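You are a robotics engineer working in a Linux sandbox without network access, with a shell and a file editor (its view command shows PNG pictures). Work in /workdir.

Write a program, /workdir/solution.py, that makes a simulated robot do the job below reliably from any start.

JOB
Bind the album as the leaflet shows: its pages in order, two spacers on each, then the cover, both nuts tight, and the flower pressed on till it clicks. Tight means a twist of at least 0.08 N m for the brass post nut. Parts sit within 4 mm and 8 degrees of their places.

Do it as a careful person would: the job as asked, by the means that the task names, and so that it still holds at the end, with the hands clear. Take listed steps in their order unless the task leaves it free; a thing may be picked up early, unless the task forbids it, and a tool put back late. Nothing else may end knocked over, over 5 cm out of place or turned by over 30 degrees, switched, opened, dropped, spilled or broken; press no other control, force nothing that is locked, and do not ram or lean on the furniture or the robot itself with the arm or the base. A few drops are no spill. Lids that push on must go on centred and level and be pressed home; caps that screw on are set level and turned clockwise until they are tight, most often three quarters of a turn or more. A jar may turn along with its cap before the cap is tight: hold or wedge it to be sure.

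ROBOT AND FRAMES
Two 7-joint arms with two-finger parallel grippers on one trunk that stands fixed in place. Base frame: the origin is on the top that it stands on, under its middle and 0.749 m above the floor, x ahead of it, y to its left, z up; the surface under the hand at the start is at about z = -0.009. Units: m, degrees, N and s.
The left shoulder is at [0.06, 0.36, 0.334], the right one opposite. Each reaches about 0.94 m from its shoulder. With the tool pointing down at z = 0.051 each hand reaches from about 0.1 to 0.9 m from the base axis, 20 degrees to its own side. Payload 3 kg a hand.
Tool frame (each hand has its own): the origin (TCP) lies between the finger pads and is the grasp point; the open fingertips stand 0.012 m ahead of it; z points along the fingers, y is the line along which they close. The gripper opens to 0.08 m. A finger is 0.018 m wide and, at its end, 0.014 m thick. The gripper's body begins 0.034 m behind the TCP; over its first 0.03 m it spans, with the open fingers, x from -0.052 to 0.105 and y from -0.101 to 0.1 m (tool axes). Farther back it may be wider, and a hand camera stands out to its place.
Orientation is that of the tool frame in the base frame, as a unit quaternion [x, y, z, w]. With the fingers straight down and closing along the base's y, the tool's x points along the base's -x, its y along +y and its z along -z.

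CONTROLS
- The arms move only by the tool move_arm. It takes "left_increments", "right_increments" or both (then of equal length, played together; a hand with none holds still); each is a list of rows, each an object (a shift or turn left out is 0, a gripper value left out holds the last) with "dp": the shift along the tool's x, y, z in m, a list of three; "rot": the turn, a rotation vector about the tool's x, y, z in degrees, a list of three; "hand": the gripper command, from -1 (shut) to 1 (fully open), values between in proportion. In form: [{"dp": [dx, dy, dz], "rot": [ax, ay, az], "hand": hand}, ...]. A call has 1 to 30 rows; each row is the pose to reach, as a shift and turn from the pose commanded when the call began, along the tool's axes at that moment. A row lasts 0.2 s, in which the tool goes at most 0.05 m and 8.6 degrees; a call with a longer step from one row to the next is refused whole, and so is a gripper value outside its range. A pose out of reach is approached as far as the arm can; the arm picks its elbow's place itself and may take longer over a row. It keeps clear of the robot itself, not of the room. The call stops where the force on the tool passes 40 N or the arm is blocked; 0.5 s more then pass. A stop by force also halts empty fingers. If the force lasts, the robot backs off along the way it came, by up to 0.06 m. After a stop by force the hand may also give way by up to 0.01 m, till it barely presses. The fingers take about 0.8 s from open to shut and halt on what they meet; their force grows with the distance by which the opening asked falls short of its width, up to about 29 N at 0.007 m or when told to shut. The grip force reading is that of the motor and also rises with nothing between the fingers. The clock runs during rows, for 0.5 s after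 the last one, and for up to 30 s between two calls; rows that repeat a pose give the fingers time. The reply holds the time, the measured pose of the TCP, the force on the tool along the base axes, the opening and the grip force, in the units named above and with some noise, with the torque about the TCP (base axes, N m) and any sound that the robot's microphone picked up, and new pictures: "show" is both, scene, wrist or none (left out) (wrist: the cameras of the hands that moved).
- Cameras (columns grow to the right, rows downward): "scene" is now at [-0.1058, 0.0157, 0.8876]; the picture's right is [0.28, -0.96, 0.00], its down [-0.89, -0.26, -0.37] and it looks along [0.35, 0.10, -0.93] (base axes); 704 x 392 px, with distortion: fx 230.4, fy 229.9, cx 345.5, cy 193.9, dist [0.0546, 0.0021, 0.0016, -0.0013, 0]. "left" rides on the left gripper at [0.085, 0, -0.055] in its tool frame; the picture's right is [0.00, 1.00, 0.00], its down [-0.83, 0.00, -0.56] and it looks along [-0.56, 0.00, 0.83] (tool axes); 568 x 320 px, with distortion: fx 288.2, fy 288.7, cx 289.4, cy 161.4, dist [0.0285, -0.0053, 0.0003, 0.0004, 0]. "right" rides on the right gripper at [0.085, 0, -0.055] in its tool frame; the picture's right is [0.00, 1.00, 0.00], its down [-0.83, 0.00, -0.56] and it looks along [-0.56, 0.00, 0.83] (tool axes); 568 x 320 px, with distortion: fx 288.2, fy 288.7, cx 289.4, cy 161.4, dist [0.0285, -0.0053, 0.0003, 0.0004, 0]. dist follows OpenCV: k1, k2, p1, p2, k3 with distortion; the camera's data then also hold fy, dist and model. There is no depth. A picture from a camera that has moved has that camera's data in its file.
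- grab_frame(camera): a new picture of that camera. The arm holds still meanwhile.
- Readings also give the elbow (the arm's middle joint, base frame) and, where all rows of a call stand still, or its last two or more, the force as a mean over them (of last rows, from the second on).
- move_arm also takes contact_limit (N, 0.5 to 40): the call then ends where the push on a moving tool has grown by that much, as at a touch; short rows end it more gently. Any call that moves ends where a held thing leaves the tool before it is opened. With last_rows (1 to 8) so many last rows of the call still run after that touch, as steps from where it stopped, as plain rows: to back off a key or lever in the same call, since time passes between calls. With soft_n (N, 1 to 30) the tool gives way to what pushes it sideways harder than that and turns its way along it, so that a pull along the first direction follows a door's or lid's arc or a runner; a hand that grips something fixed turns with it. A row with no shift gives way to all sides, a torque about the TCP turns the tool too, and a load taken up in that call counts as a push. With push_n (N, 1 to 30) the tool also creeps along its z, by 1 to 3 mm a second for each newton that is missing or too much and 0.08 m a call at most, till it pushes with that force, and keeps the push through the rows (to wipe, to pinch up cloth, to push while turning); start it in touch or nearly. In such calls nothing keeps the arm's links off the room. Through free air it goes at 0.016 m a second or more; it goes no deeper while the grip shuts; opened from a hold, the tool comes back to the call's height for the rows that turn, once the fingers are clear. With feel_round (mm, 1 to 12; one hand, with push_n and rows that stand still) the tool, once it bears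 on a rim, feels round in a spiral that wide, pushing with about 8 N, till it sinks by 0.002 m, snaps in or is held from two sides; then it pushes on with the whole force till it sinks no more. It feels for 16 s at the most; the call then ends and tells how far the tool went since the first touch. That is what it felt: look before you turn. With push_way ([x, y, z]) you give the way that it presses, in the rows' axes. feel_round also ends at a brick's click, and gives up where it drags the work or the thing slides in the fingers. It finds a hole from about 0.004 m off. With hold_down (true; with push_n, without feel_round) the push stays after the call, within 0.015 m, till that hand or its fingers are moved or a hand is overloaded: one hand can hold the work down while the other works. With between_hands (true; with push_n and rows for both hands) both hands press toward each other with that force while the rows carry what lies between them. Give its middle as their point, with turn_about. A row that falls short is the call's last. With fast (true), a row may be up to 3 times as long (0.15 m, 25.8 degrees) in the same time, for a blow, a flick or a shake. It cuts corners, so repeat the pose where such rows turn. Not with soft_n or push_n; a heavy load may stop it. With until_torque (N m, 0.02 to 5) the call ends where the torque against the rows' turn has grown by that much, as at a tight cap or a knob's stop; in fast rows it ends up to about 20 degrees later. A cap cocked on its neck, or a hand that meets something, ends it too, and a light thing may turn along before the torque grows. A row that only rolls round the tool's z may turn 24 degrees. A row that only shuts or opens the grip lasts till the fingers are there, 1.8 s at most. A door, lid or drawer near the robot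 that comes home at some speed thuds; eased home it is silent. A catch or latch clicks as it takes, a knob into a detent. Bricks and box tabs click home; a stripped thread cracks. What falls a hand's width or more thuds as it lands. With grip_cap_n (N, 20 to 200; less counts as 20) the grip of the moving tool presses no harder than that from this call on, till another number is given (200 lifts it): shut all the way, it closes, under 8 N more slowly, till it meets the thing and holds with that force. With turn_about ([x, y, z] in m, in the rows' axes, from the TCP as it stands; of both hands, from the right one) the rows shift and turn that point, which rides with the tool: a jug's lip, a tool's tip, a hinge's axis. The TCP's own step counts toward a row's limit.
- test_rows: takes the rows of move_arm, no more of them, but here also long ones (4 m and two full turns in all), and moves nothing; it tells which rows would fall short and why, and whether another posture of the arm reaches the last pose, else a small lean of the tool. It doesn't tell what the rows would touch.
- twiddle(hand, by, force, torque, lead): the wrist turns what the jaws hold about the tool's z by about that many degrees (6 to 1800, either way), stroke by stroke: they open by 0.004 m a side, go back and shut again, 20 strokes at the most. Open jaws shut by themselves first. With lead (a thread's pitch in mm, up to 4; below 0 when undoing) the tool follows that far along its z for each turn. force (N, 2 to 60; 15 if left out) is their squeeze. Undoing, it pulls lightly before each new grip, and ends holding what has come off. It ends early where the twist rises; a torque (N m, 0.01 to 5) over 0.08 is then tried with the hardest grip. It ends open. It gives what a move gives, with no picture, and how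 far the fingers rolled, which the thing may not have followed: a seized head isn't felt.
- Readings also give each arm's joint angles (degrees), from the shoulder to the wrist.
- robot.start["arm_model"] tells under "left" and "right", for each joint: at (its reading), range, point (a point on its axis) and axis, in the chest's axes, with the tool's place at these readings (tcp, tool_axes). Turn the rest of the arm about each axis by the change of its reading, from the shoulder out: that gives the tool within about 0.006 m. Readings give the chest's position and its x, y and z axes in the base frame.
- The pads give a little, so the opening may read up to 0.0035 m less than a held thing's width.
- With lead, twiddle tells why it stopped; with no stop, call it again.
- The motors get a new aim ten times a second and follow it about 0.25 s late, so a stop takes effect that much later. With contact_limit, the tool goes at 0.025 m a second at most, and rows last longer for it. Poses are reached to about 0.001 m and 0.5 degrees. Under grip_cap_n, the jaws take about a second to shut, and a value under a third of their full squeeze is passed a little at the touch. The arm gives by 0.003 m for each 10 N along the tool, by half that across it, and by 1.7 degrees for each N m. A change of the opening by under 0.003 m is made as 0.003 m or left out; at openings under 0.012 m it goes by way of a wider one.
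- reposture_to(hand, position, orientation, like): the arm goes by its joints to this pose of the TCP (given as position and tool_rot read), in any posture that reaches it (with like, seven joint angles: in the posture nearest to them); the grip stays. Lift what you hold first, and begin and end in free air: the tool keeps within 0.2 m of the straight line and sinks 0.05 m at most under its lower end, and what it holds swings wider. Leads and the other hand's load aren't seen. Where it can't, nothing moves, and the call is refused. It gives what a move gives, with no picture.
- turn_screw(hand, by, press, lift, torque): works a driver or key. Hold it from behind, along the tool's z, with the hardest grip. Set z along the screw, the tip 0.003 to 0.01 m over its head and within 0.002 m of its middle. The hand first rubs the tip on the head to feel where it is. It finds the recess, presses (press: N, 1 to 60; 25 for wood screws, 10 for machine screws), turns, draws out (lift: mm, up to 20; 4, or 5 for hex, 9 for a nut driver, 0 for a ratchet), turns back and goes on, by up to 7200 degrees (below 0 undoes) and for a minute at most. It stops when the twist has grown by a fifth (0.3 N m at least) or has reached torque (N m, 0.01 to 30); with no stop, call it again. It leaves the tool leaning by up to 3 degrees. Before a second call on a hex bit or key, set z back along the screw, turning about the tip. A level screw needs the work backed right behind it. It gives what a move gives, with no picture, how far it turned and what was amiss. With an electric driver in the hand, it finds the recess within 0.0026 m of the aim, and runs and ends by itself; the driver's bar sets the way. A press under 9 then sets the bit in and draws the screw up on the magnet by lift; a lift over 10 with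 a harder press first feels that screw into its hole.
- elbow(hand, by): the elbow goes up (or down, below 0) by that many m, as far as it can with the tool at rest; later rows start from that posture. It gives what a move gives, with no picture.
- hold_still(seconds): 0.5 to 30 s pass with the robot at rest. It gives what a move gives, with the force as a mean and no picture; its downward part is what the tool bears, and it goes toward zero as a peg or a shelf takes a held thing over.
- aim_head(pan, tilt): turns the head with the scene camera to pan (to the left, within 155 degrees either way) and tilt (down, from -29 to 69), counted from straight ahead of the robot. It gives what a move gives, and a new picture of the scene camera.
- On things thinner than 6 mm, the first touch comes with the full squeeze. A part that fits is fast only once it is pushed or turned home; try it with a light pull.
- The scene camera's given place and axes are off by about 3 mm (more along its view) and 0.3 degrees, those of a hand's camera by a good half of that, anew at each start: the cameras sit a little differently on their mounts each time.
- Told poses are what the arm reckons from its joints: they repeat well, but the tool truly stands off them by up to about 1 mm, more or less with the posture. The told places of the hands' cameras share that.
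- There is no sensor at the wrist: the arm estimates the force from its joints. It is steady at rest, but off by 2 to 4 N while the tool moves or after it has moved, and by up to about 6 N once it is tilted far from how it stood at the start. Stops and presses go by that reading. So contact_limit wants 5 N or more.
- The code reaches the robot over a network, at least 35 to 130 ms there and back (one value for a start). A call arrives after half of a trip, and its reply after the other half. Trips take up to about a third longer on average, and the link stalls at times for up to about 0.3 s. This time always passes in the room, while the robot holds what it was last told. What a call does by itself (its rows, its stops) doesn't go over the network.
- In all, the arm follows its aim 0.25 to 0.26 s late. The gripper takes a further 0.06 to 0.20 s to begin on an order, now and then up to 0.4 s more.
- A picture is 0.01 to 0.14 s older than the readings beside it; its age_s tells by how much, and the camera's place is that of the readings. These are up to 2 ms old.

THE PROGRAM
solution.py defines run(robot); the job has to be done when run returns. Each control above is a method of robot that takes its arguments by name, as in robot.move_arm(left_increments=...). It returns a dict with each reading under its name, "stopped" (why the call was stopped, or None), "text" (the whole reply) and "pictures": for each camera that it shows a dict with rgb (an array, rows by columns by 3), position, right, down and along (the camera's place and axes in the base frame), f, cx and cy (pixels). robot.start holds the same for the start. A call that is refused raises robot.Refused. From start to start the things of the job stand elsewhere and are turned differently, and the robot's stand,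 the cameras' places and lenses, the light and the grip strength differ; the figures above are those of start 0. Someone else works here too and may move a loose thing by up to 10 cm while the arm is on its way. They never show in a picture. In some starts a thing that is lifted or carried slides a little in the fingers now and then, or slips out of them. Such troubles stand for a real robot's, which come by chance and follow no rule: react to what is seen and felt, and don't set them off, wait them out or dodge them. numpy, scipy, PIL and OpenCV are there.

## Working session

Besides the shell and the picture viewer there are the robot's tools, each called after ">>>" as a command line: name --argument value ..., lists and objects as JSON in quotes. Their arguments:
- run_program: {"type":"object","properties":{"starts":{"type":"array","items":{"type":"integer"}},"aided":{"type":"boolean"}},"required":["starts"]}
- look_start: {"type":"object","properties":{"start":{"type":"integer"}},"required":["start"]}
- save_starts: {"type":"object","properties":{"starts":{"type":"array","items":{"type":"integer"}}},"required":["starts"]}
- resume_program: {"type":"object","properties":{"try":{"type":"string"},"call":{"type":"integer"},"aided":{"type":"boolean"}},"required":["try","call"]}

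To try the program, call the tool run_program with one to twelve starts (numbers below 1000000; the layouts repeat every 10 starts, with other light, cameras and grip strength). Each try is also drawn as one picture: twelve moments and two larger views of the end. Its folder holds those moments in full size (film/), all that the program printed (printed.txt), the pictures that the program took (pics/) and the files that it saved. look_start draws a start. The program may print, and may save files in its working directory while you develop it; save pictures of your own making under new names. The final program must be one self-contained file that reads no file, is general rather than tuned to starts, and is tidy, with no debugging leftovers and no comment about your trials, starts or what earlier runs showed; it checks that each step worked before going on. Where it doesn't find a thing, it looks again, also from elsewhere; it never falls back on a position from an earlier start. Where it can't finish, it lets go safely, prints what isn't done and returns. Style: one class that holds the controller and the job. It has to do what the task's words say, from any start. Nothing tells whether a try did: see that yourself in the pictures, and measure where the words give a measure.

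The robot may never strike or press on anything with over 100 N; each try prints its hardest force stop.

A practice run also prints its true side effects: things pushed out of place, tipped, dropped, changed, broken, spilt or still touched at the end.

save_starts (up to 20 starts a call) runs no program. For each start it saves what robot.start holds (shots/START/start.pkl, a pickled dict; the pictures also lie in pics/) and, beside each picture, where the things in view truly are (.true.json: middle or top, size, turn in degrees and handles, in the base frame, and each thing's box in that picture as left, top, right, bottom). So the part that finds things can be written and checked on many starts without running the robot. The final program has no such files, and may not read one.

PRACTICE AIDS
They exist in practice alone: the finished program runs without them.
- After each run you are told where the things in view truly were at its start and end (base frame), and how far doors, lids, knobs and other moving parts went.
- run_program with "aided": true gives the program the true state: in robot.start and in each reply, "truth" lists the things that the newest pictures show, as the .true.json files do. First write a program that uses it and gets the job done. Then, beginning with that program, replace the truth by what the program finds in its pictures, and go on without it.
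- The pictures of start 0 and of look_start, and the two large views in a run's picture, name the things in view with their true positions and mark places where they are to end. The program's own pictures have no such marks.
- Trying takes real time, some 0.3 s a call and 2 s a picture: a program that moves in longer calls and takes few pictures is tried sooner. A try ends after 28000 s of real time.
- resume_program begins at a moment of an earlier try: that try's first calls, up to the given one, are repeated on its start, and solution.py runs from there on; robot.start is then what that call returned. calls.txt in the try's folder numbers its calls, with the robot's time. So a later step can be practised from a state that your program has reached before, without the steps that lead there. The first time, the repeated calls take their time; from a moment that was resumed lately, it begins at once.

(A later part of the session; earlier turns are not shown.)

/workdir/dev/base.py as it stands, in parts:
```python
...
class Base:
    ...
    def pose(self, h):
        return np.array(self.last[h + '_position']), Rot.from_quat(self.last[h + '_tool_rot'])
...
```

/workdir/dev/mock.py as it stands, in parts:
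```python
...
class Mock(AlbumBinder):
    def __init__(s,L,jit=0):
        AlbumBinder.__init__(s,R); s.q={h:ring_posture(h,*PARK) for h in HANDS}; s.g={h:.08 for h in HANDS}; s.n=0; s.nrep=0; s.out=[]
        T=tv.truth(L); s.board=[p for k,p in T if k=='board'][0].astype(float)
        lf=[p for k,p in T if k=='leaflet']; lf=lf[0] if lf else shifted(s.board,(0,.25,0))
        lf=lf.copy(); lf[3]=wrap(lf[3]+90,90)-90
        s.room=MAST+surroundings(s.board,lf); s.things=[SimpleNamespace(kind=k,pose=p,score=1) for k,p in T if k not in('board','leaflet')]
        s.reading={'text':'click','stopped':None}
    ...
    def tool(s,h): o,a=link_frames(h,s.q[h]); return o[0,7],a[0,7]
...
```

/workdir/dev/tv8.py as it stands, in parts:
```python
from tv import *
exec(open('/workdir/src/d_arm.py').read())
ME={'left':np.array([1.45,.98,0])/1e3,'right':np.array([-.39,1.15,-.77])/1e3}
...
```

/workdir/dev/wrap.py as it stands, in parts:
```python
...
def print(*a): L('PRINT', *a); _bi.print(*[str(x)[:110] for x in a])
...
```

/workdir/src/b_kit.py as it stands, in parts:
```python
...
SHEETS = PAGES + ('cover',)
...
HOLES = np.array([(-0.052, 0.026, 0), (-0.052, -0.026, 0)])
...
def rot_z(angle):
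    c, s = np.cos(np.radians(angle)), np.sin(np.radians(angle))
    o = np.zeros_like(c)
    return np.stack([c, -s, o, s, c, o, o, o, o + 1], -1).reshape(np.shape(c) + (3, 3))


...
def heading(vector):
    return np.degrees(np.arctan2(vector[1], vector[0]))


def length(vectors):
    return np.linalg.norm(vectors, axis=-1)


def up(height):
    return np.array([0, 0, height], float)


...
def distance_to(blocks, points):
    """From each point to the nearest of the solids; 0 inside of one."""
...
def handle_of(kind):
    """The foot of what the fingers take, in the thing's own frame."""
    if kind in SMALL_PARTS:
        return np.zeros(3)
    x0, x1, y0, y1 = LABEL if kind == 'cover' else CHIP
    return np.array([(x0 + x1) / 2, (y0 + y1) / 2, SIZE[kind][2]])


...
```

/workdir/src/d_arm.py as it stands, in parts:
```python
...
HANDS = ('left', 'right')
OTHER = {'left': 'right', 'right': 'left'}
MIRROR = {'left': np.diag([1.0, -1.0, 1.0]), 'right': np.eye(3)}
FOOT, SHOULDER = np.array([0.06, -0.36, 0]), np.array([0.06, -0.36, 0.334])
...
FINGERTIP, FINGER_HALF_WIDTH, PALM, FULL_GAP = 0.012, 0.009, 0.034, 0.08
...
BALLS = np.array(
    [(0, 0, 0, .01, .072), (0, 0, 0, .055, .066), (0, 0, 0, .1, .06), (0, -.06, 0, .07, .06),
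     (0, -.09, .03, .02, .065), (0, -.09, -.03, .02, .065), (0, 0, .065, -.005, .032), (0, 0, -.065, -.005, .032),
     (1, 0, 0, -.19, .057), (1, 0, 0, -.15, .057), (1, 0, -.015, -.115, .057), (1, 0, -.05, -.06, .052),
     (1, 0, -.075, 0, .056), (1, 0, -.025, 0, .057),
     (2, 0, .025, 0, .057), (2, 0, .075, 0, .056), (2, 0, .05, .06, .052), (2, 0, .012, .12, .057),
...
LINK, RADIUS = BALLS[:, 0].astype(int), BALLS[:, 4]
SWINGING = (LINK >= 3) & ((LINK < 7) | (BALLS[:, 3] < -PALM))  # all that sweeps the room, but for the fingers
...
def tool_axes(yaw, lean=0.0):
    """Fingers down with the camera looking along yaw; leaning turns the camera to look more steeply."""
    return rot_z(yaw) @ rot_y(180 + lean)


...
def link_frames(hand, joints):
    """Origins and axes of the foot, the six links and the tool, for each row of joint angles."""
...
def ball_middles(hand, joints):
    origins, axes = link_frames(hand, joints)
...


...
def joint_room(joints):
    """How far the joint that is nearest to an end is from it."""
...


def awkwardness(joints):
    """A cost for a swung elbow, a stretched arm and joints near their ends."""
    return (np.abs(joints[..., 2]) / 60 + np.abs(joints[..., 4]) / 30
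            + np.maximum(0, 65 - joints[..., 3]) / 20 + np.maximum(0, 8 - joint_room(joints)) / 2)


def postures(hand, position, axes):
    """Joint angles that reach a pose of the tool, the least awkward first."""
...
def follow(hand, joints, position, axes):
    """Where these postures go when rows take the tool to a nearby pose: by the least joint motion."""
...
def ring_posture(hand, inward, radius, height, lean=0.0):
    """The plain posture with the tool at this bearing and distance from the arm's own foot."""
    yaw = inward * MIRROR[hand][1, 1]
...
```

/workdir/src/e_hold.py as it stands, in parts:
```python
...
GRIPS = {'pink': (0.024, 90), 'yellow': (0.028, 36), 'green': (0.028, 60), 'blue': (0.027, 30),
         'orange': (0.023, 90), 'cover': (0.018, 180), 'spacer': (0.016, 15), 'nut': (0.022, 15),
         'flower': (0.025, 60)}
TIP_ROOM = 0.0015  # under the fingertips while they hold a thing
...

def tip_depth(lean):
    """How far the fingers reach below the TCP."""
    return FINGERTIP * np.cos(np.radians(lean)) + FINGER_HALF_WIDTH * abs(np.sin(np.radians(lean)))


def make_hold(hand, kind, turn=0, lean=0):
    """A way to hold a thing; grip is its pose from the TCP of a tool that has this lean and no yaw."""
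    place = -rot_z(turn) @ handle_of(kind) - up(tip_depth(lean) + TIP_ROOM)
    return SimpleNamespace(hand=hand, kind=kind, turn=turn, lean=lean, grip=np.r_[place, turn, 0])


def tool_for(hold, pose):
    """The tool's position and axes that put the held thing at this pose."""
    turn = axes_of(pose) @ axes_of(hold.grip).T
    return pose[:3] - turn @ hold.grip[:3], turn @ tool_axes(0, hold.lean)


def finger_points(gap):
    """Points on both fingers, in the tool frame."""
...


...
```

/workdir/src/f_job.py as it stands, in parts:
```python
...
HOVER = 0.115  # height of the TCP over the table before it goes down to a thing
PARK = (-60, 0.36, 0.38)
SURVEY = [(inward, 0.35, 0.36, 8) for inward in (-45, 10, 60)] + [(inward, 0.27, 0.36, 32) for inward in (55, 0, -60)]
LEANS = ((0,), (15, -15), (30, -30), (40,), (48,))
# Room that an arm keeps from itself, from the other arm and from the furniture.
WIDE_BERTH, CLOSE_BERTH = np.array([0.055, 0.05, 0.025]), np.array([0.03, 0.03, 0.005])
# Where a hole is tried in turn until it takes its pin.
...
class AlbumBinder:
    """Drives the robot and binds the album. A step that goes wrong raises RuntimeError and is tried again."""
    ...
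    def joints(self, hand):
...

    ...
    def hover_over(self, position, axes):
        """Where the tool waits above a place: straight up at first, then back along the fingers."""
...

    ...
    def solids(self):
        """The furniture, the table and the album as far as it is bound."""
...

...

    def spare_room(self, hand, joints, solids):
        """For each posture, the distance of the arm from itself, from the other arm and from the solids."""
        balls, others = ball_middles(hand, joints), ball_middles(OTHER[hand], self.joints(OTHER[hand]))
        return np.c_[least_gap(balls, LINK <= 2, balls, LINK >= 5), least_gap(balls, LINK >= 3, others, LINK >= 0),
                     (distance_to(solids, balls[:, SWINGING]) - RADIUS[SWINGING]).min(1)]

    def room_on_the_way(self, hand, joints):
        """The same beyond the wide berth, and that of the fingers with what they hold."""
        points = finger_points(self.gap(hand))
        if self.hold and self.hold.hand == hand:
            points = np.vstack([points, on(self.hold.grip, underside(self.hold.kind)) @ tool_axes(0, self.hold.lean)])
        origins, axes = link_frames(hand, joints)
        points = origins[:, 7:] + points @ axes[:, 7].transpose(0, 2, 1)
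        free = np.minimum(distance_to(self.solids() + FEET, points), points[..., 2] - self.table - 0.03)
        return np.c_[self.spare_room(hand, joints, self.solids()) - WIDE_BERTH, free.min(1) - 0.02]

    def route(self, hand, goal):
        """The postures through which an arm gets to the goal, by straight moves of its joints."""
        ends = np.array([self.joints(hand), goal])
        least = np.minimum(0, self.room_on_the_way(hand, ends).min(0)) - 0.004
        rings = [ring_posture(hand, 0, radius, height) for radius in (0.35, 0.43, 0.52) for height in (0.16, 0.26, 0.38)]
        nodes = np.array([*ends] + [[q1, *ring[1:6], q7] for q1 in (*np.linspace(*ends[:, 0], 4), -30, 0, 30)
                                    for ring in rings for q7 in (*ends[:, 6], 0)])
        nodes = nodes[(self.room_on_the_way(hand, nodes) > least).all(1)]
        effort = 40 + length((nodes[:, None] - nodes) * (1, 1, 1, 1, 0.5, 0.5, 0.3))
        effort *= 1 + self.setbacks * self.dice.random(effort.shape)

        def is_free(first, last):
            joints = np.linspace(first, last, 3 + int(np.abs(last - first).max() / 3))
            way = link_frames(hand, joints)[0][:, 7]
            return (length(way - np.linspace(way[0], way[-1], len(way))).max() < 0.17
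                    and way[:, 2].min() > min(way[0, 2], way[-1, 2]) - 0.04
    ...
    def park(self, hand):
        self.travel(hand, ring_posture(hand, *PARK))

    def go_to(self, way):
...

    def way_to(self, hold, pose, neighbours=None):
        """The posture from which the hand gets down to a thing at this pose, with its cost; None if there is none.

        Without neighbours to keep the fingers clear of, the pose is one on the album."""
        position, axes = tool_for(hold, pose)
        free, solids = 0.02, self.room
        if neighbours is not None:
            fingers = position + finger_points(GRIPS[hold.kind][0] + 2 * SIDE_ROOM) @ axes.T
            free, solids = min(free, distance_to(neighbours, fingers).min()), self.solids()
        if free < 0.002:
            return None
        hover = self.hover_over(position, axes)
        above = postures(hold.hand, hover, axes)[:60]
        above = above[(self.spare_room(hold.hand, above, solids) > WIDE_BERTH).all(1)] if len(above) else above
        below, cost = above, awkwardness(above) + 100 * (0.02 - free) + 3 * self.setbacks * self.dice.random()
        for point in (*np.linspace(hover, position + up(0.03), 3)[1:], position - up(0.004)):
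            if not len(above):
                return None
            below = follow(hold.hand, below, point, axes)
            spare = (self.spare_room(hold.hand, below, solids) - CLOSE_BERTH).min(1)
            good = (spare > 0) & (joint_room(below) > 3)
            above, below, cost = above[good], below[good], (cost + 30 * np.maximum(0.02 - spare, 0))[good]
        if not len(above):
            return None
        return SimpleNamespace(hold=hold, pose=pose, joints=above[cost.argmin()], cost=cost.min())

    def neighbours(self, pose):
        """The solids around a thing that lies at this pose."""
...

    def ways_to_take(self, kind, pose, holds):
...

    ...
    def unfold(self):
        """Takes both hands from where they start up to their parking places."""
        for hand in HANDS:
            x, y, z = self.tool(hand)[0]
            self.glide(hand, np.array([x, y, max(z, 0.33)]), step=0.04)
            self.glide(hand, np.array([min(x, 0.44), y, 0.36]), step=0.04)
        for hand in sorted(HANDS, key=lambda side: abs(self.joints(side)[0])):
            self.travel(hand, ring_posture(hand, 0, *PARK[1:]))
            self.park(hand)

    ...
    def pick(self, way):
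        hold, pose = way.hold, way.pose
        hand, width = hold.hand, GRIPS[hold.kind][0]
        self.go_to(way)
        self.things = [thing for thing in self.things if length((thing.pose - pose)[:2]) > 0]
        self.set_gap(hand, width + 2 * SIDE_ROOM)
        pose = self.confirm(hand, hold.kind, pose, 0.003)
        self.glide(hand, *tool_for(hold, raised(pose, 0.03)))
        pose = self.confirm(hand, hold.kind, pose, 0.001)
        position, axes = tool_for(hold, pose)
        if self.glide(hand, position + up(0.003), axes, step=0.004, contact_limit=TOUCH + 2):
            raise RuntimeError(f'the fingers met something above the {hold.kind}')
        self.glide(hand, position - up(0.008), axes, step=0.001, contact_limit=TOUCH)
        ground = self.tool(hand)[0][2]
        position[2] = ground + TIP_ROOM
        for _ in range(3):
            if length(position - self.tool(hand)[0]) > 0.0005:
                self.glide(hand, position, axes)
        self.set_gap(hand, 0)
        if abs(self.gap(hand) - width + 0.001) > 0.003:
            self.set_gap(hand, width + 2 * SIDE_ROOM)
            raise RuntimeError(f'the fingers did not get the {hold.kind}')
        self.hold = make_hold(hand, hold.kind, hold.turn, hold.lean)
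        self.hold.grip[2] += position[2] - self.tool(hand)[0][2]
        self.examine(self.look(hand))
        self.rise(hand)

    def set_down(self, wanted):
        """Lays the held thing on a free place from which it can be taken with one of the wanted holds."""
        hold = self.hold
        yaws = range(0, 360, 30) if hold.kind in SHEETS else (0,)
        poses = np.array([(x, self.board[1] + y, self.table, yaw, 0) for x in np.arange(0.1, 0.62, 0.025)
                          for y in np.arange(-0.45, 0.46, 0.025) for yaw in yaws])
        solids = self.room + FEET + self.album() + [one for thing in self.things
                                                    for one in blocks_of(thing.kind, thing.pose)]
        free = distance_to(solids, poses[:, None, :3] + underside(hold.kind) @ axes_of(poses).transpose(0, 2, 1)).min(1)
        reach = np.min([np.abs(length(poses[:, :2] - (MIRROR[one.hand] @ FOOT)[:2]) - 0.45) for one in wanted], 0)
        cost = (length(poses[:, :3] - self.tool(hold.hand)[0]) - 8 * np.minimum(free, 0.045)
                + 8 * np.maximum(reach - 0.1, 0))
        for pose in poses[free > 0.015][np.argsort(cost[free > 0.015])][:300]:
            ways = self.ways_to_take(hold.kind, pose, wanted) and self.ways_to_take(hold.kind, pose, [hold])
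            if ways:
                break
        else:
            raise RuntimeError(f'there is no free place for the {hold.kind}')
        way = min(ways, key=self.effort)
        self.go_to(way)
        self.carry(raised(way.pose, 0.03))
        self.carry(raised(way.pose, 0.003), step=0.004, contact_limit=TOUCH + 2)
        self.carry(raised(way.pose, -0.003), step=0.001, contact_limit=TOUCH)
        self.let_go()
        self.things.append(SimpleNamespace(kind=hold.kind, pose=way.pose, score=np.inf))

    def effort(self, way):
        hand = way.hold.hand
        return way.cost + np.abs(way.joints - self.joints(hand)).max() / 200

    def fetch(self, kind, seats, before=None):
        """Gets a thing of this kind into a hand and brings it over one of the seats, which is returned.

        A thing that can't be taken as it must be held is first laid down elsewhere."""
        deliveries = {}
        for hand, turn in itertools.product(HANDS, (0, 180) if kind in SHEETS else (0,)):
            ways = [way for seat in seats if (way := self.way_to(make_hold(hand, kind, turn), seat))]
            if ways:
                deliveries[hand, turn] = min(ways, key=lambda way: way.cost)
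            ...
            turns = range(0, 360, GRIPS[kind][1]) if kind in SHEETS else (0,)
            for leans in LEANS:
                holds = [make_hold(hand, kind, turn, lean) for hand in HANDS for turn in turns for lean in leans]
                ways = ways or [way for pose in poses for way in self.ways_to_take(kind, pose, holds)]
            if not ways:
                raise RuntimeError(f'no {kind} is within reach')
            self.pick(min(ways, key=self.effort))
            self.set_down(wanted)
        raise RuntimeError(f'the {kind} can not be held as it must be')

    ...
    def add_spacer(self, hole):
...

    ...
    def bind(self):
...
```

```bash
cd /workdir; python - <<'E'
p='/workdir/src/e_hold.py'; s=open(p).read()
a=s.index("def tip_depth"); b=s.index("def tool_for")
s=s[:a]+'''def make_hold(hand, kind, turn=0, lean=0):
    """A way to hold a thing; grip is its pose from the TCP of a tool that has this lean and no yaw."""
    corner = tool_axes(0, abs(lean)) @ (-FINGER_HALF_WIDTH, 0, FINGERTIP)  # the lowest one of a finger
    place = (min(corner[0], 0), 0, corner[2] - TIP_ROOM) - rot_z(turn) @ handle_of(kind)
    return SimpleNamespace(hand=hand, kind=kind, turn=turn, lean=lean, grip=np.r_[place, turn, 0])


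'''+s[b:]
open(p,'w').write(s)
p='/workdir/src/f_job.py'; s=open(p).read()
s=s.replace("LEANS = ((0,), (15, -15), (30, -30), (40,), (48,))","LEANS = (0, 15, -15, -25, 28, 38, 46, 53)")
s=s.replace("PARK = (-60, 0.36, 0.38)","PARKED = ring_posture('right', -60, 0.36, 0.38)")
s=s.replace("np.array([0.03, 0.03, 0.005])","np.array([0.022, 0.03, 0.004])")
s=s.replace("ball_middles(OTHER[hand], self.joints(OTHER[hand]))","ball_middles(OTHER[hand], other_joints)")
s=s.replace("def spare_room(self, hand, joints, solids):","def spare_room(self, hand, joints, solids, other_joints=PARKED):")
s=s.replace("        return np.c_[self.spare_room(hand, joints, self.solids()) - WIDE_BERTH, free.min(1) - 0.02]","        spare = self.spare_room(hand, joints, self.solids(), self.joints(OTHER[hand]))\n        return np.c_[spare - WIDE_BERTH, free.min(1) - 0.02]")
s=s.replace("ring_posture(hand, *PARK))","PARKED)").replace("ring_posture(hand, 0, *PARK[1:])","np.r_[0, PARKED[1:]]")
a=s.index("        for _ in range(3):\n            poses = [thing.pose"); b=s.index("        raise RuntimeError(f'the {kind} can not be held")
s=s[:a]+'''        for _ in range(3):
            way = self.choose(kind, wanted)
            if any(way.hold is hold for hold in wanted):
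                if before:
                    before(way.hold.hand)
                self.pick(way)
                delivery = deliveries[way.hold.hand, way.hold.turn]
                self.go_to(delivery)
                return delivery.pose
            self.pick(way)
            self.set_down(wanted)
'''+s[b:]
s=s.replace('''    def fetch(self''','''    def choose(self, kind, wanted):
        """The best way to take a thing of this kind: with a wanted hold, unless another is much easier."""
        poses = [thing.pose for thing in self.things if thing.kind == kind]
        options = [(self.effort(way), way) for pose in poses for way in self.ways_to_take(kind, pose, wanted)]
        turns = range(0, 360, GRIPS[kind][1]) if kind in SHEETS else (0,)
        for lean in LEANS:
            detour = 2.5 + abs(lean) / 40
            if all(effort > detour for effort, _ in options):
                holds = [make_hold(hand, kind, turn, lean) for hand in HANDS for turn in turns]
                options += [(self.effort(way) + detour, way) for pose in poses
                            for way in self.ways_to_take(kind, pose, holds)]
        if not options:
            raise RuntimeError(f'no {kind} is within reach')
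        return min(options, key=lambda option: option[0])[1]

    def fetch(self''')
s=s.replace('''            ways = self.ways_to_take(hold.kind, pose, wanted) and self.ways_to_take(hold.kind, pose, [hold])
            if ways:
''','''            ways = [way for way in self.ways_to_take(hold.kind, pose, [hold]) if way.cost < 2]
            if ways and any(way.cost < 1.5 for way in self.ways_to_take(hold.kind, pose, wanted)):
''')
s=s.replace(" + 100 * (0.02 - free) + 3 * self.setbacks * self.dice.random()"," + 100 * (0.02 - free)")
s=s.replace(".max() / 200",".max() / 300 + self.setbacks * self.dice.random()")
open(p,'w').write(s)
E
cd dev; sed -i 's/ring_posture(h,\*PARK)/PARKED/' mock.py; export OMP_NUM_THREADS=1 OPENBLAS_NUM_THREADS=1; python -c "
from mock import *
for l in (0,15,-25,53): print(make_hold('left','spacer',0,l).grip)"; (timeout 550 python mock.py 0 1 2 3 4 > /tmp/m1 2>&1 &  timeout 550 python mock.py 5 6 7 8 9 > /tmp/m2 2>&1; wait); cat /tmp/m1 /tmp/m2 | tail -60
```

```text
[ 0.     0.    -0.013  0.     0.   ]
[ 0.     0.    -0.015  0.     0.   ]
[ 0.     0.    -0.016  0.     0.   ]
[-0.004  0.    -0.016  0.     0.   ]
the yellow page: the right arm has no free way
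the yellow page: the right arm has no free way
the yellow page: the right arm has no free way
Not done: the yellow page
Traceback (most recent call last):
  File "/workdir/dev/mock.py", line 37, in <module>
    t=time.time(); m=Mock(L); m.bind(); print('L',L,'cpu %.0f'%(time.time()-t),'rep',m.nrep,' '.join(m.out),flush=True)
                              ~~~~~~^^
  File "<string>", line 1075, in bind
  File "<string>", line 753, in park
  File "<string>", line 745, in travel
  File "<string>", line 739, in route
RuntimeError: the right arm has no free way
L 5 cpu 50 rep 80 pin:l(0.0) spa:l(0.0) spa:l(0.0) yel:l(0.0) spa:r(0.1) spa:l(0.4) gre:r180(0.1) spa:l(2.1) spa:r/15(0.2) > spa:r(0.0) blu:l30/28(0.7) > blu:l(0.0) spa:l/-15(0.3) > spa:l(0.0) spa:r(3.0) ora:l(0.2) spa:l/-15(0.5) > spa:l(0.0) spa:r/46(2.5) > spa:r(0.0) cov:l(0.0)
the yellow page: the left arm has no free way
the near spacer on the orange page: no spacer is within reach
the near spacer on the orange page: no spacer is within reach
the near spacer on the orange page: no spacer is within reach
Not done: the near spacer on the orange page
L 6 cpu 69 rep 61 pin:l270(0.0) > pin:l180(0.2) spa:l(0.0) spa:l(0.0) yel:l216/53(0.7) > > yel:l(0.0) spa:l(2.2) spa:l(2.8) gre:l(0.0) spa:r(0.0) > spa:l(0.0) spa:l/28(0.6) > spa:l(0.0) blu:l(0.0) spa:r/-15(0.9) > spa:l(0.0) spa:l/38(0.7) > spa:l(0.0) ora:l90/-15(0.5) > ora:l(0.0) spa:l/28(3.0) > spa:l(0.0)
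L 7 cpu 34 rep 78 pin:l(0.0) spa:l(0.0) spa:r(0.0) yel:l216/53(0.8) > yel:l(0.0) spa:l(0.0) spa:r(0.2) gre:l(0.0) spa:l(0.3) spa:r(0.6) blu:l330/38(0.3) > blu:l(0.0) spa:l(1.7) spa:l/-15(0.7) > spa:r(0.0) ora:r90/15(0.5) > ora:r180(0.5) spa:l(2.1) spa:l/38(0.4) > spa:r(0.7) cov:r180(0.0)
the orange page: the left arm has no free way
the orange page: the left arm has no free way
the orange page: the left arm has no free way
Not done: the orange page
L 8 cpu 46 rep 55 pin:l(0.0) spa:l(0.1) spa:l(0.2) yel:l180(1.0) spa:l(0.8) spa:l(1.0) gre:r180/15(0.3) > gre:l(0.0) spa:r(1.3) spa:l/-15(0.6) > spa:l(0.0) blu:l(0.0) spa:l/-15(0.8) > spa:l(0.0) spa:r/38(0.3) > spa:r(0.0) ora:l180/38(0.3) > > >
L 9 cpu 72 rep 86 pin:r90/-15(0.4) > pin:l180(0.0) spa:l(0.0) spa:r(0.3) yel:l180(0.0) spa:r(1.1) spa:l(1.5) gre:r60(0.0) > gre:l180(0.0) spa:r/28(0.3) > spa:r(0.0) spa:r/28(0.1) > spa:r(0.0) blu:r60(0.0) > blu:l(0.0) spa:l/15(0.5) > spa:l(0.0) spa:l/28(1.1) > spa:l(0.0) ora:l180(0.1) spa:r/46(0.9) > spa:r(0.0) spa:r/38(2.7) > spa:r(0.0) cov:r180(0.0)
```

```bash
cd /workdir; python - <<'E'
p='/workdir/src/f_job.py'; s=open(p).read()
s=s.replace("position - up(0.004)):","position - up(TIP_ROOM)):")
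a=s.index("        rings = ["); b=s.index("        nodes = nodes[(self.room_on")
s=s[:a]+'''        rings = [ring_posture(hand, 0, radius, height) for radius in (0.35, 0.45) for height in (0.17, 0.34)]
        nodes = [[q1, *ring[1:6], q7] for q1 in (*np.linspace(*ends[:, 0], 3), -20, 20)
                 for ring in rings for q7 in ends[:, 6]]
        shifts = [up(0.06), *(rot_z(np.arange(0, 360, 60)) @ (0.07, 0, 0.03))]
        for end, origins, axes in zip(ends, *link_frames(hand, ends)):
            nodes += [follow(hand, end[None], origins[7] + shift, axes[7])[0] for shift in shifts]
        nodes = np.array([*ends] + [node for node in nodes if joint_room(node) > 3])
'''+s[b:]
open(p,'w').write(s)
E
cd dev; export OMP_NUM_THREADS=1 OPENBLAS_NUM_THREADS=1; (timeout 550 python mock.py 0 1 2 3 4 > /tmp/m1 2>&1 &  timeout 550 python mock.py 6 8 > /tmp/m2 2>&1; wait); cat /tmp/m1 /tmp/m2 | tail -60
```

```text
the yellow page: the right arm has no free way
the yellow page: the right arm has no free way
the yellow page: the right arm has no free way
Not done: the yellow page
Traceback (most recent call last):
  File "/workdir/dev/mock.py", line 37, in <module>
    t=time.time(); m=Mock(L); m.bind(); print('L',L,'cpu %.0f'%(time.time()-t),'rep',m.nrep,' '.join(m.out),flush=True)
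                              ~~~~~~^^
  File "<string>", line 1079, in bind
  File "<string>", line 757, in park
  File "<string>", line 749, in travel
  File "<string>", line 743, in route
RuntimeError: the right arm has no free way
the yellow page: the left arm has no free way
the yellow page: the left arm has no free way
the yellow page: the left arm has no free way
Not done: the yellow page
L 6 cpu 10 rep 12 pin:l270(0.0) > pin:l180(0.2) spa:l(0.0) spa:l(0.0) yel:l216/53(0.7) > > >
the orange page: the left arm has no free way
the orange page: the left arm has no free way
the orange page: the left arm has no free way
Not done: the orange page
L 8 cpu 39 rep 51 pin:l(0.0) spa:l(0.1) spa:l(0.2) yel:l180(1.0) spa:l(0.7) spa:l(0.9) gre:r180/15(0.3) > gre:l(0.0) spa:l(1.1) spa:l/-15(0.5) > spa:l(0.0) blu:l(0.0) spa:l/-15(0.7) > spa:l(0.0) spa:r/38(0.2) > spa:r(0.0) ora:l180/38(0.2) > > >
```

```bash
cd /workdir/dev; export OMP_NUM_THREADS=1 OPENBLAS_NUM_THREADS=1; cat > dbg.py <<'E'
from mock import *
m=Mock(int(sys.argv[1]))
def route(hand,goal):
    ends=np.array([m.joints(hand),goal]); t=time.time()
    try: return AlbumBinder.route(m,hand,goal)
    except RuntimeError:
        print(hand,ends.round(0),m.out[-3:]); J=np.linspace(*ends,9); print(np.c_[m.room_on_the_way(hand,J),link_frames(hand,J)[0][:,7]]);print('fail',time.time()-t); sys.exit()
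m.route=route
m.bind()
E
for l in 0 6 8; do timeout 200 python dbg.py $l; done
```

```text
right [[ 18.  51.  73. 129. -65.  55.  54.]
 [ 66.  13.   0. 139.   0.  28. -30.]] ['spa:r(0.0)', 'spa:r(0.0)', 'yel:r180(4.6)']
[[ 0.117  0.002  0.003 -0.001  0.052  0.157  0.115]
 [ 0.115  0.017 -0.019 -0.005  0.054  0.127  0.074]
 [ 0.112  0.031 -0.021 -0.042  0.068  0.102  0.046]
 [ 0.11   0.036 -0.    -0.064  0.091  0.085  0.031]
 [ 0.108  0.041  0.003 -0.069  0.12   0.076  0.027]
 [ 0.105  0.047  0.01  -0.06   0.153  0.074  0.035]
 [ 0.103  0.06   0.029 -0.036  0.188  0.078  0.053]
 [ 0.1    0.083  0.041 -0.017  0.224  0.084  0.08 ]
 [ 0.098  0.116  0.077  0.008  0.26   0.09   0.115]]
fail 0.14420485496520996
left [[ -31.    8.   -1.  151.    4.   75.    2.]
 [-141.   54.   71.  148.    1.   30.   72.]] ['spa:l(0.0)', 'yel:l216/53(0.7)', '>']
[[ 0.072  0.452  0.018  0.02   0.26   0.474  0.115]
 [ 0.073  0.473 -0.007  0.01   0.253  0.485  0.082]
 [ 0.074  0.499 -0.045 -0.022  0.252  0.489  0.053]
 [ 0.075  0.525 -0.035 -0.046  0.259  0.491  0.03 ]
 [ 0.076  0.548 -0.022 -0.059  0.277  0.495  0.017]
 [ 0.077  0.563 -0.013 -0.058  0.305  0.509  0.017]
 [ 0.078  0.57   0.003 -0.041  0.337  0.541  0.032]
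 [ 0.079  0.567  0.034 -0.006  0.362  0.593  0.064]
 [ 0.079  0.555  0.081  0.047  0.369  0.664  0.115]]
fail 0.30881738662719727
left [[ 26.  -2.  -5. 159.  -4.  61.  -3.]
 [-98.  38.  84. 166.  -2.  19.  79.]] ['spa:r(0.0)', 'ora:l180/38(0.2)', '>']
[[ 0.054  0.356  0.098  0.047  0.29   0.282  0.115]
 [ 0.052  0.357  0.069  0.014  0.286  0.3    0.087]
 [ 0.05   0.375  0.043 -0.015  0.278  0.309  0.061]
 [ 0.048  0.407  0.021 -0.037  0.271  0.307  0.041]
 [ 0.046  0.448  0.009 -0.049  0.271  0.296  0.029]
 [ 0.044  0.471  0.012 -0.048  0.283  0.279  0.029]
 [ 0.04   0.476  0.029 -0.033  0.311  0.266  0.043]
 [ 0.033  0.484  0.057 -0.001  0.352  0.264  0.071]
 [ 0.026  0.514  0.051  0.047  0.4    0.281  0.115]]
fail 0.5800809860229492
```

```bash
cd /workdir; python - <<'E'
p='/workdir/src/d_arm.py'; s=open(p).read()
s=s.replace("np.abs(joints[..., 2]) / 60 + ","np.abs(joints[..., 2]) / 100 + (joints[..., 2] / 55) ** 4 + ")
open(p,'w').write(s)
p='/workdir/src/f_job.py'; s=open(p).read()
a=s.index("        rings = ["); b=s.index("        nodes = nodes[(self.room_on")
s=s[:a]+'''        nodes = np.vstack([ends, stepping_stones(hand, ends)])
'''+s[b:]
open(p,'w').write(s)
p='/workdir/src/d_arm.py'; s=open(p).read()
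s+='''def stepping_stones(hand, ends):
    """Postures that may serve on the way between these two: plain ones, and others close to either end."""
    origins, axes = link_frames(hand, ends)
    bearings = heading((origins[:, 7] @ MIRROR[hand] - FOOT).T)
    rings = [ring_posture(hand, 0, radius, height) for radius in (0.35, 0.45) for height in (0.17, 0.34)]
    stones = [np.r_[q1, ring[1:6], q7] for q1 in (*np.linspace(*bearings, 3), -20, 20)
              for ring in rings for q7 in ends[:, 6]]
    for end, position, turn, bearing in zip(ends, origins[:, 7], axes[:, 7], bearings):
        for shift in (up(0.08), *(rot_z(np.arange(0, 360, 60)) @ (0.08, 0, 0.04))):
            near = follow(hand, end[None], position + shift, turn)[0]
            halfway = (near + np.r_[bearing, rings[2][1:6], near[6]]) / 2
            stones += [near, follow(hand, halfway[None], position + 1.5 * shift, link_frames(hand, halfway)[1][0, 7])[0]]
    return np.array([stone for stone in stones if joint_room(stone) > 3])


'''
open(p,'w').write(s)
E
cd dev; export OMP_NUM_THREADS=1 OPENBLAS_NUM_THREADS=1; (timeout 550 python mock.py 0 1 2 3 4 > /tmp/m1 2>&1 &  timeout 550 python mock.py 5 6 7 8 9 > /tmp/m2 2>&1; wait); cat /tmp/m1 /tmp/m2 | tail -60
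```

```text
L 0 cpu 38 rep 95 pin:l(0.0) spa:r(0.0) spa:r(0.0) yel:r324/15(2.8) > yel:r(0.1) spa:r(0.0) spa:r(0.0) gre:l(1.0) spa:r(0.0) spa:r(0.7) blu:l240/46(0.9) > blu:l(0.3) spa:r(1.6) spa:l/-15(0.3) > spa:r(0.0) ora:l90/15(1.0) > ora:l(0.0) spa:l/38(0.2) > spa:r(0.1) spa:l/-25(0.9) > spa:r(0.0) cov:r(0.0)
L 1 cpu 41 rep 73 pin:l180(0.0) spa:l(0.0) spa:l(0.1) yel:l(0.0) spa:l(0.3) spa:r(1.3) gre:r180(0.0) spa:r(2.1) spa:l/-15(0.1) > spa:l(0.0) blu:r180(2.0) spa:r/28(0.3) > spa:r(0.0) spa:r/38(0.2) > spa:r(0.0) ora:l(0.4) spa:r/38(0.3) > spa:r(0.0) spa:r/-25(2.2) > spa:r(0.1) cov:l(0.0)
the near spacer on the orange page: no spacer is within reach
the near spacer on the orange page: no spacer is within reach
the near spacer on the orange page: no spacer is within reach
Not done: the near spacer on the orange page
L 2 cpu 44 rep 67 pin:l(1.4) spa:r(0.0) spa:r(0.0) yel:l/28(0.3) > yel:l(0.0) spa:r(0.1) spa:r(0.0) gre:l(0.2) spa:r(0.0) spa:r(0.0) blu:l60/28(0.3) > blu:l(0.0) spa:l(0.0) > spa:r(0.0) spa:r(2.7) ora:r(3.3) spa:l/53(2.9) > spa:r(0.0)
L 3 cpu 41 rep 91 pin:l(0.0) > pin:r180(0.0) spa:r(0.0) spa:r(0.4) yel:l/28(0.3) > yel:r180(0.0) spa:r(0.2) spa:r(1.9) gre:r(0.0) spa:r(2.0) spa:r(2.4) blu:l(0.0) > blu:r180(0.0) spa:r(3.1) spa:l/38(0.8) > spa:r(0.0) ora:l270(0.0) > ora:r180(0.0) spa:r/-25(0.8) > spa:r(0.0) spa:r/38(1.6) > spa:r(0.0) cov:r(0.0)
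L 4 cpu 33 rep 87 pin:l(0.0) spa:r(0.0) spa:r(0.0) yel:l216/53(0.9) > yel:l(0.0) spa:r(0.0) spa:r(0.0) gre:r(0.0) spa:r(0.1) spa:r(0.0) blu:l(2.2) spa:r(0.0) spa:l/15(0.8) > spa:r(0.0) ora:l270/15(0.2) > ora:l(0.0) spa:r/15(1.9) > spa:r(0.0) spa:l/53(4.0) > spa:r(0.0) cov:l(0.0)
L 5 cpu 46 rep 78 pin:l(0.0) spa:l(0.0) spa:l(0.0) yel:l(0.0) spa:r(0.1) spa:l(0.3) gre:r180(0.0) spa:l(2.2) spa:r/15(0.2) > spa:r(0.0) blu:l30/28(0.5) > blu:l(0.0) spa:l/-15(0.2) > spa:l(0.0) spa:r(3.0) ora:l(0.2) spa:l/-15(0.4) > spa:l(0.0) spa:r/53(0.8) > spa:r(0.0) cov:l(0.0)
the yellow page: the left arm has no free way
the yellow page: the left arm has no free way
the yellow page: the left arm has no free way
Not done: the yellow page
Traceback (most recent call last):
  File "/workdir/dev/mock.py", line 37, in <module>
    t=time.time(); m=Mock(L); m.bind(); print('L',L,'cpu %.0f'%(time.time()-t),'rep',m.nrep,' '.join(m.out),flush=True)
                              ~~~~~~^^
  File "<string>", line 1088, in bind
  File "<string>", line 766, in park
  File "<string>", line 758, in travel
  File "<string>", line 752, in route
RuntimeError: the left arm has no free way
```

```bash
cd /workdir/dev; export OMP_NUM_THREADS=1 OPENBLAS_NUM_THREADS=1; timeout 200 python dbg.py 6; cat > dbg3.py <<'E'
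from mock import *
m=Mock(2); m.pile=.05
th=min(m.things,key=lambda t:length(t.pose[:2]-(.07,-.01))); m.things=[th]; nb=m.neighbours(th.pose)
for hand in HANDS:
  for lean in (-15,-20,-25,-28,46,53):
    for yaw in (140,155,170,185,200) if lean<0 else (-40,-25,-10,5,20):
        hold=make_hold(hand,'spacer',0,lean); p,a=tool_for(hold,np.r_[th.pose[:3],yaw,0]); Q=postures(hand,p,a)
        if not len(Q): continue
        fr=distance_to(nb,p+finger_points(.026)@a.T).min()
        S=m.spare_room(hand,Q,m.solids()); i=(S[:,2].clip(max=.01)-.002*awkwardness(Q)).argmax(); B=ball_middles(hand,Q[i])[0]
        D=np.array([np.where(SWINGING,distance_to([s],B)-RADIUS,1) for s in m.solids()]); k=np.unravel_index(D.argmin(),D.shape)
        H=postures(hand,m.hover_over(p,a),a); hs=m.spare_room(hand,H,m.solids())[:,2].max() if len(H) else -1
        if fr>0 and S[i,2]>-.003: print(hand,lean,yaw,'fr %.3f'%fr,S[i],'solid',k[0],BALLS[k[1]],'awk %.1f'%awkwardness(Q[i]),'hover %.3f'%hs)
E
python dbg3.py
```

```text
left [[ 332. -197.    2.  238. 1084.  144. -869.]
 [ -60.  -36.   -0.  145.    0.   70.    0.]] ['spa:l(0.0)', 'spa:l(0.0)', 'yel:r288/53(2.6)']
[[-0.15   0.475 -0.07   0.038  0.304  0.483  0.141]
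 [-0.135  0.414 -0.054  0.039 -0.098  0.375  0.387]
 [-0.106  0.337 -0.001  0.079  0.214  0.52   0.334]
 [-0.123  0.348  0.046  0.047 -0.047  0.214  0.236]
 [-0.048  0.369  0.126  0.222  0.066  0.361  0.668]
 [-0.043  0.303  0.107  0.054 -0.091  0.227  0.362]
 [-0.003  0.32   0.229  0.196  0.337  0.401  0.551]
 [ 0.058  0.361  0.16   0.255  0.404  0.291  0.694]
 [ 0.084  0.303  0.127  0.254  0.24   0.672  0.38 ]]
fail 0.055871009826660156
left -15 155 fr 0.005 [ 0.123  0.162 -0.002] solid 1 [ 7.    -0.028  0.    -0.065  0.026] awk 0.6 hover 0.050
left -20 155 fr 0.004 [0.127 0.159 0.003] solid 1 [ 7.    -0.028  0.    -0.065  0.026] awk 0.6 hover 0.058
left -20 170 fr 0.007 [0.121 0.159 0.003] solid 1 [ 7.    -0.028  0.    -0.065  0.026] awk 0.7 hover 0.059
left -20 185 fr 0.004 [0.115 0.166 0.003] solid 1 [ 7.    -0.028  0.    -0.065  0.026] awk 0.8 hover 0.059
left -25 155 fr 0.003 [0.132 0.157 0.009] solid 1 [ 7.    -0.028  0.    -0.065  0.026] awk 0.7 hover 0.066
left -25 170 fr 0.006 [0.124 0.158 0.009] solid 1 [ 7.    -0.028  0.    -0.065  0.026] awk 0.9 hover 0.068
left -25 185 fr 0.003 [0.116 0.167 0.009] solid 1 [ 7.    -0.028  0.    -0.065  0.026] awk 1.0 hover 0.068
left -28 155 fr 0.003 [0.135 0.156 0.006] solid 10 [ 7.     0.09   0.    -0.064  0.025] awk 0.8 hover 0.071
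left -28 170 fr 0.006 [0.126 0.158 0.006] solid 10 [ 7.     0.09   0.    -0.064  0.025] awk 1.0 hover 0.073
left -28 185 fr 0.003 [0.118 0.167 0.006] solid 10 [ 7.     0.09   0.    -0.064  0.025] awk 1.2 hover 0.074
left 53 -25 fr 0.006 [0.163 0.14  0.007] solid 10 [ 7.    -0.028  0.    -0.065  0.026] awk 1.0 hover 0.106
left 53 -10 fr 0.009 [0.149 0.153 0.007] solid 10 [ 7.    -0.028  0.    -0.065  0.026] awk 1.3 hover 0.098
left 53 5 fr 0.006 [0.134 0.17  0.007] solid 10 [ 7.    -0.028  0.    -0.065  0.026] awk 1.5 hover 0.092
right -15 155 fr 0.005 [ 0.097  0.207 -0.002] solid 1 [ 7.    -0.028  0.    -0.065  0.026] awk 0.6 hover 0.050
right -20 155 fr 0.004 [0.096 0.209 0.003] solid 1 [ 7.    -0.028  0.    -0.065  0.026] awk 0.8 hover 0.058
right -20 170 fr 0.007 [0.102 0.196 0.003] solid 1 [ 7.    -0.028  0.    -0.065  0.026] awk 0.9 hover 0.059
right -20 185 fr 0.004 [0.108 0.187 0.003] solid 1 [ 7.    -0.028  0.    -0.065  0.026] awk 0.9 hover 0.059
right -25 155 fr 0.003 [0.096 0.212 0.009] solid 1 [ 7.    -0.028  0.    -0.065  0.026] awk 1.1 hover 0.066
right -25 170 fr 0.006 [0.103 0.197 0.009] solid 1 [ 7.    -0.028  0.    -0.065  0.026] awk 1.1 hover 0.068
right -25 185 fr 0.003 [0.111 0.187 0.009] solid 1 [ 7.    -0.028  0.    -0.065  0.026] awk 1.1 hover 0.068
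right -28 155 fr 0.003 [0.096 0.213 0.006] solid 10 [ 7.     0.09   0.    -0.064  0.025] awk 1.2 hover 0.071
right -28 170 fr 0.006 [0.104 0.197 0.006] solid 10 [ 7.     0.09   0.    -0.064  0.025] awk 1.2 hover 0.073
right -28 185 fr 0.003 [0.113 0.186 0.006] solid 10 [ 7.     0.09   0.    -0.064  0.025] awk 1.1 hover 0.074
right 53 -25 fr 0.006 [0.105 0.225 0.007] solid 10 [ 7.    -0.028  0.    -0.065  0.026] awk 1.4 hover 0.106
right 53 -10 fr 0.009 [0.12  0.203 0.007] solid 10 [ 7.    -0.028  0.    -0.065  0.026] awk 1.5 hover 0.098
right 53 5 fr 0.006 [0.135 0.184 0.007] solid 10 [ 7.    -0.028  0.    -0.065  0.026] awk 1.4 hover 0.092
```

```bash
cd /workdir/dev; export OMP_NUM_THREADS=1 OPENBLAS_NUM_THREADS=1; cat > dbg4.py <<'E'
from mock import *
m=Mock(6); m.pile=0.019
g=m.glide
def glide(h,*a,**k): g(h,*a,**k); print(h,m.q[h].round(0),m.tool(h)[0])
m.glide=glide
m.add_spacer(HOLES[1])
m=Mock(2); m.pile=.059
for t in m.things:
    if t.kind=='spacer' and t.pose[0]>.42 and t.pose[1]>0:
        print(t.pose,[(l,h,len(m.ways_to_take('spacer',t.pose,[make_hold(h,'spacer',0,l)]))) for l in (0,10,15,20,28) for h in HANDS])
print(m.room[4])
E
python dbg4.py
```

```text
left [ 40.  13.   0. 160.  -0.   7.  37.] [0.344 0.124 0.043]
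left [ 40.  20.   0. 158.  -0.   2.  37.] [0.344 0.124 0.016]
left [ 40.  21.   0. 158.  -0.   2.  37.] [0.344 0.124 0.012]
left [ 40.  20.   0. 158.  -0.   2.  37.] [0.344 0.124 0.013]
left [ 40.  -2.   0. 162.   0.  20.  37.] [0.344 0.124 0.115]
left [ -93.  -17.   83.  168.   51.   21. -176.] [0.342 0.487 0.093]
left [ -96.  -15.   87.  168.   50.   19. -176.] [0.342 0.487 0.088]
left [-100.  -13.   90.  168.   49.   17. -175.] [0.342 0.487 0.084]
left [-113.  -10.  102.  168.   47.   14. -174.] [0.342 0.487 0.076]
left [-151.  -17.  144.  162.   70.   11. -193.] [0.342 0.487 0.037]
left [ 332. -197.    2.  238. 1084.  144. -869.] [0.304 0.483 0.141]
[   0.43     0.162    0.    -176.       0.   ] [(0, 'left', 0), (0, 'right', 0), (10, 'left', 0), (10, 'right', 0), (15, 'left', 0), (15, 'right', 0), (20, 'left', 0), (20, 'right', 0), (28, 'left', 0), (28, 'right', 0)]
(array([0.626, 0.1  , 0.084]), array([[ 0.865, -0.052,  0.499],
       [ 0.045,  0.999,  0.026],
       [-0.5  ,  0.   ,  0.866]]), array([0.097, 0.21 , 0.153]), 0.0)
```

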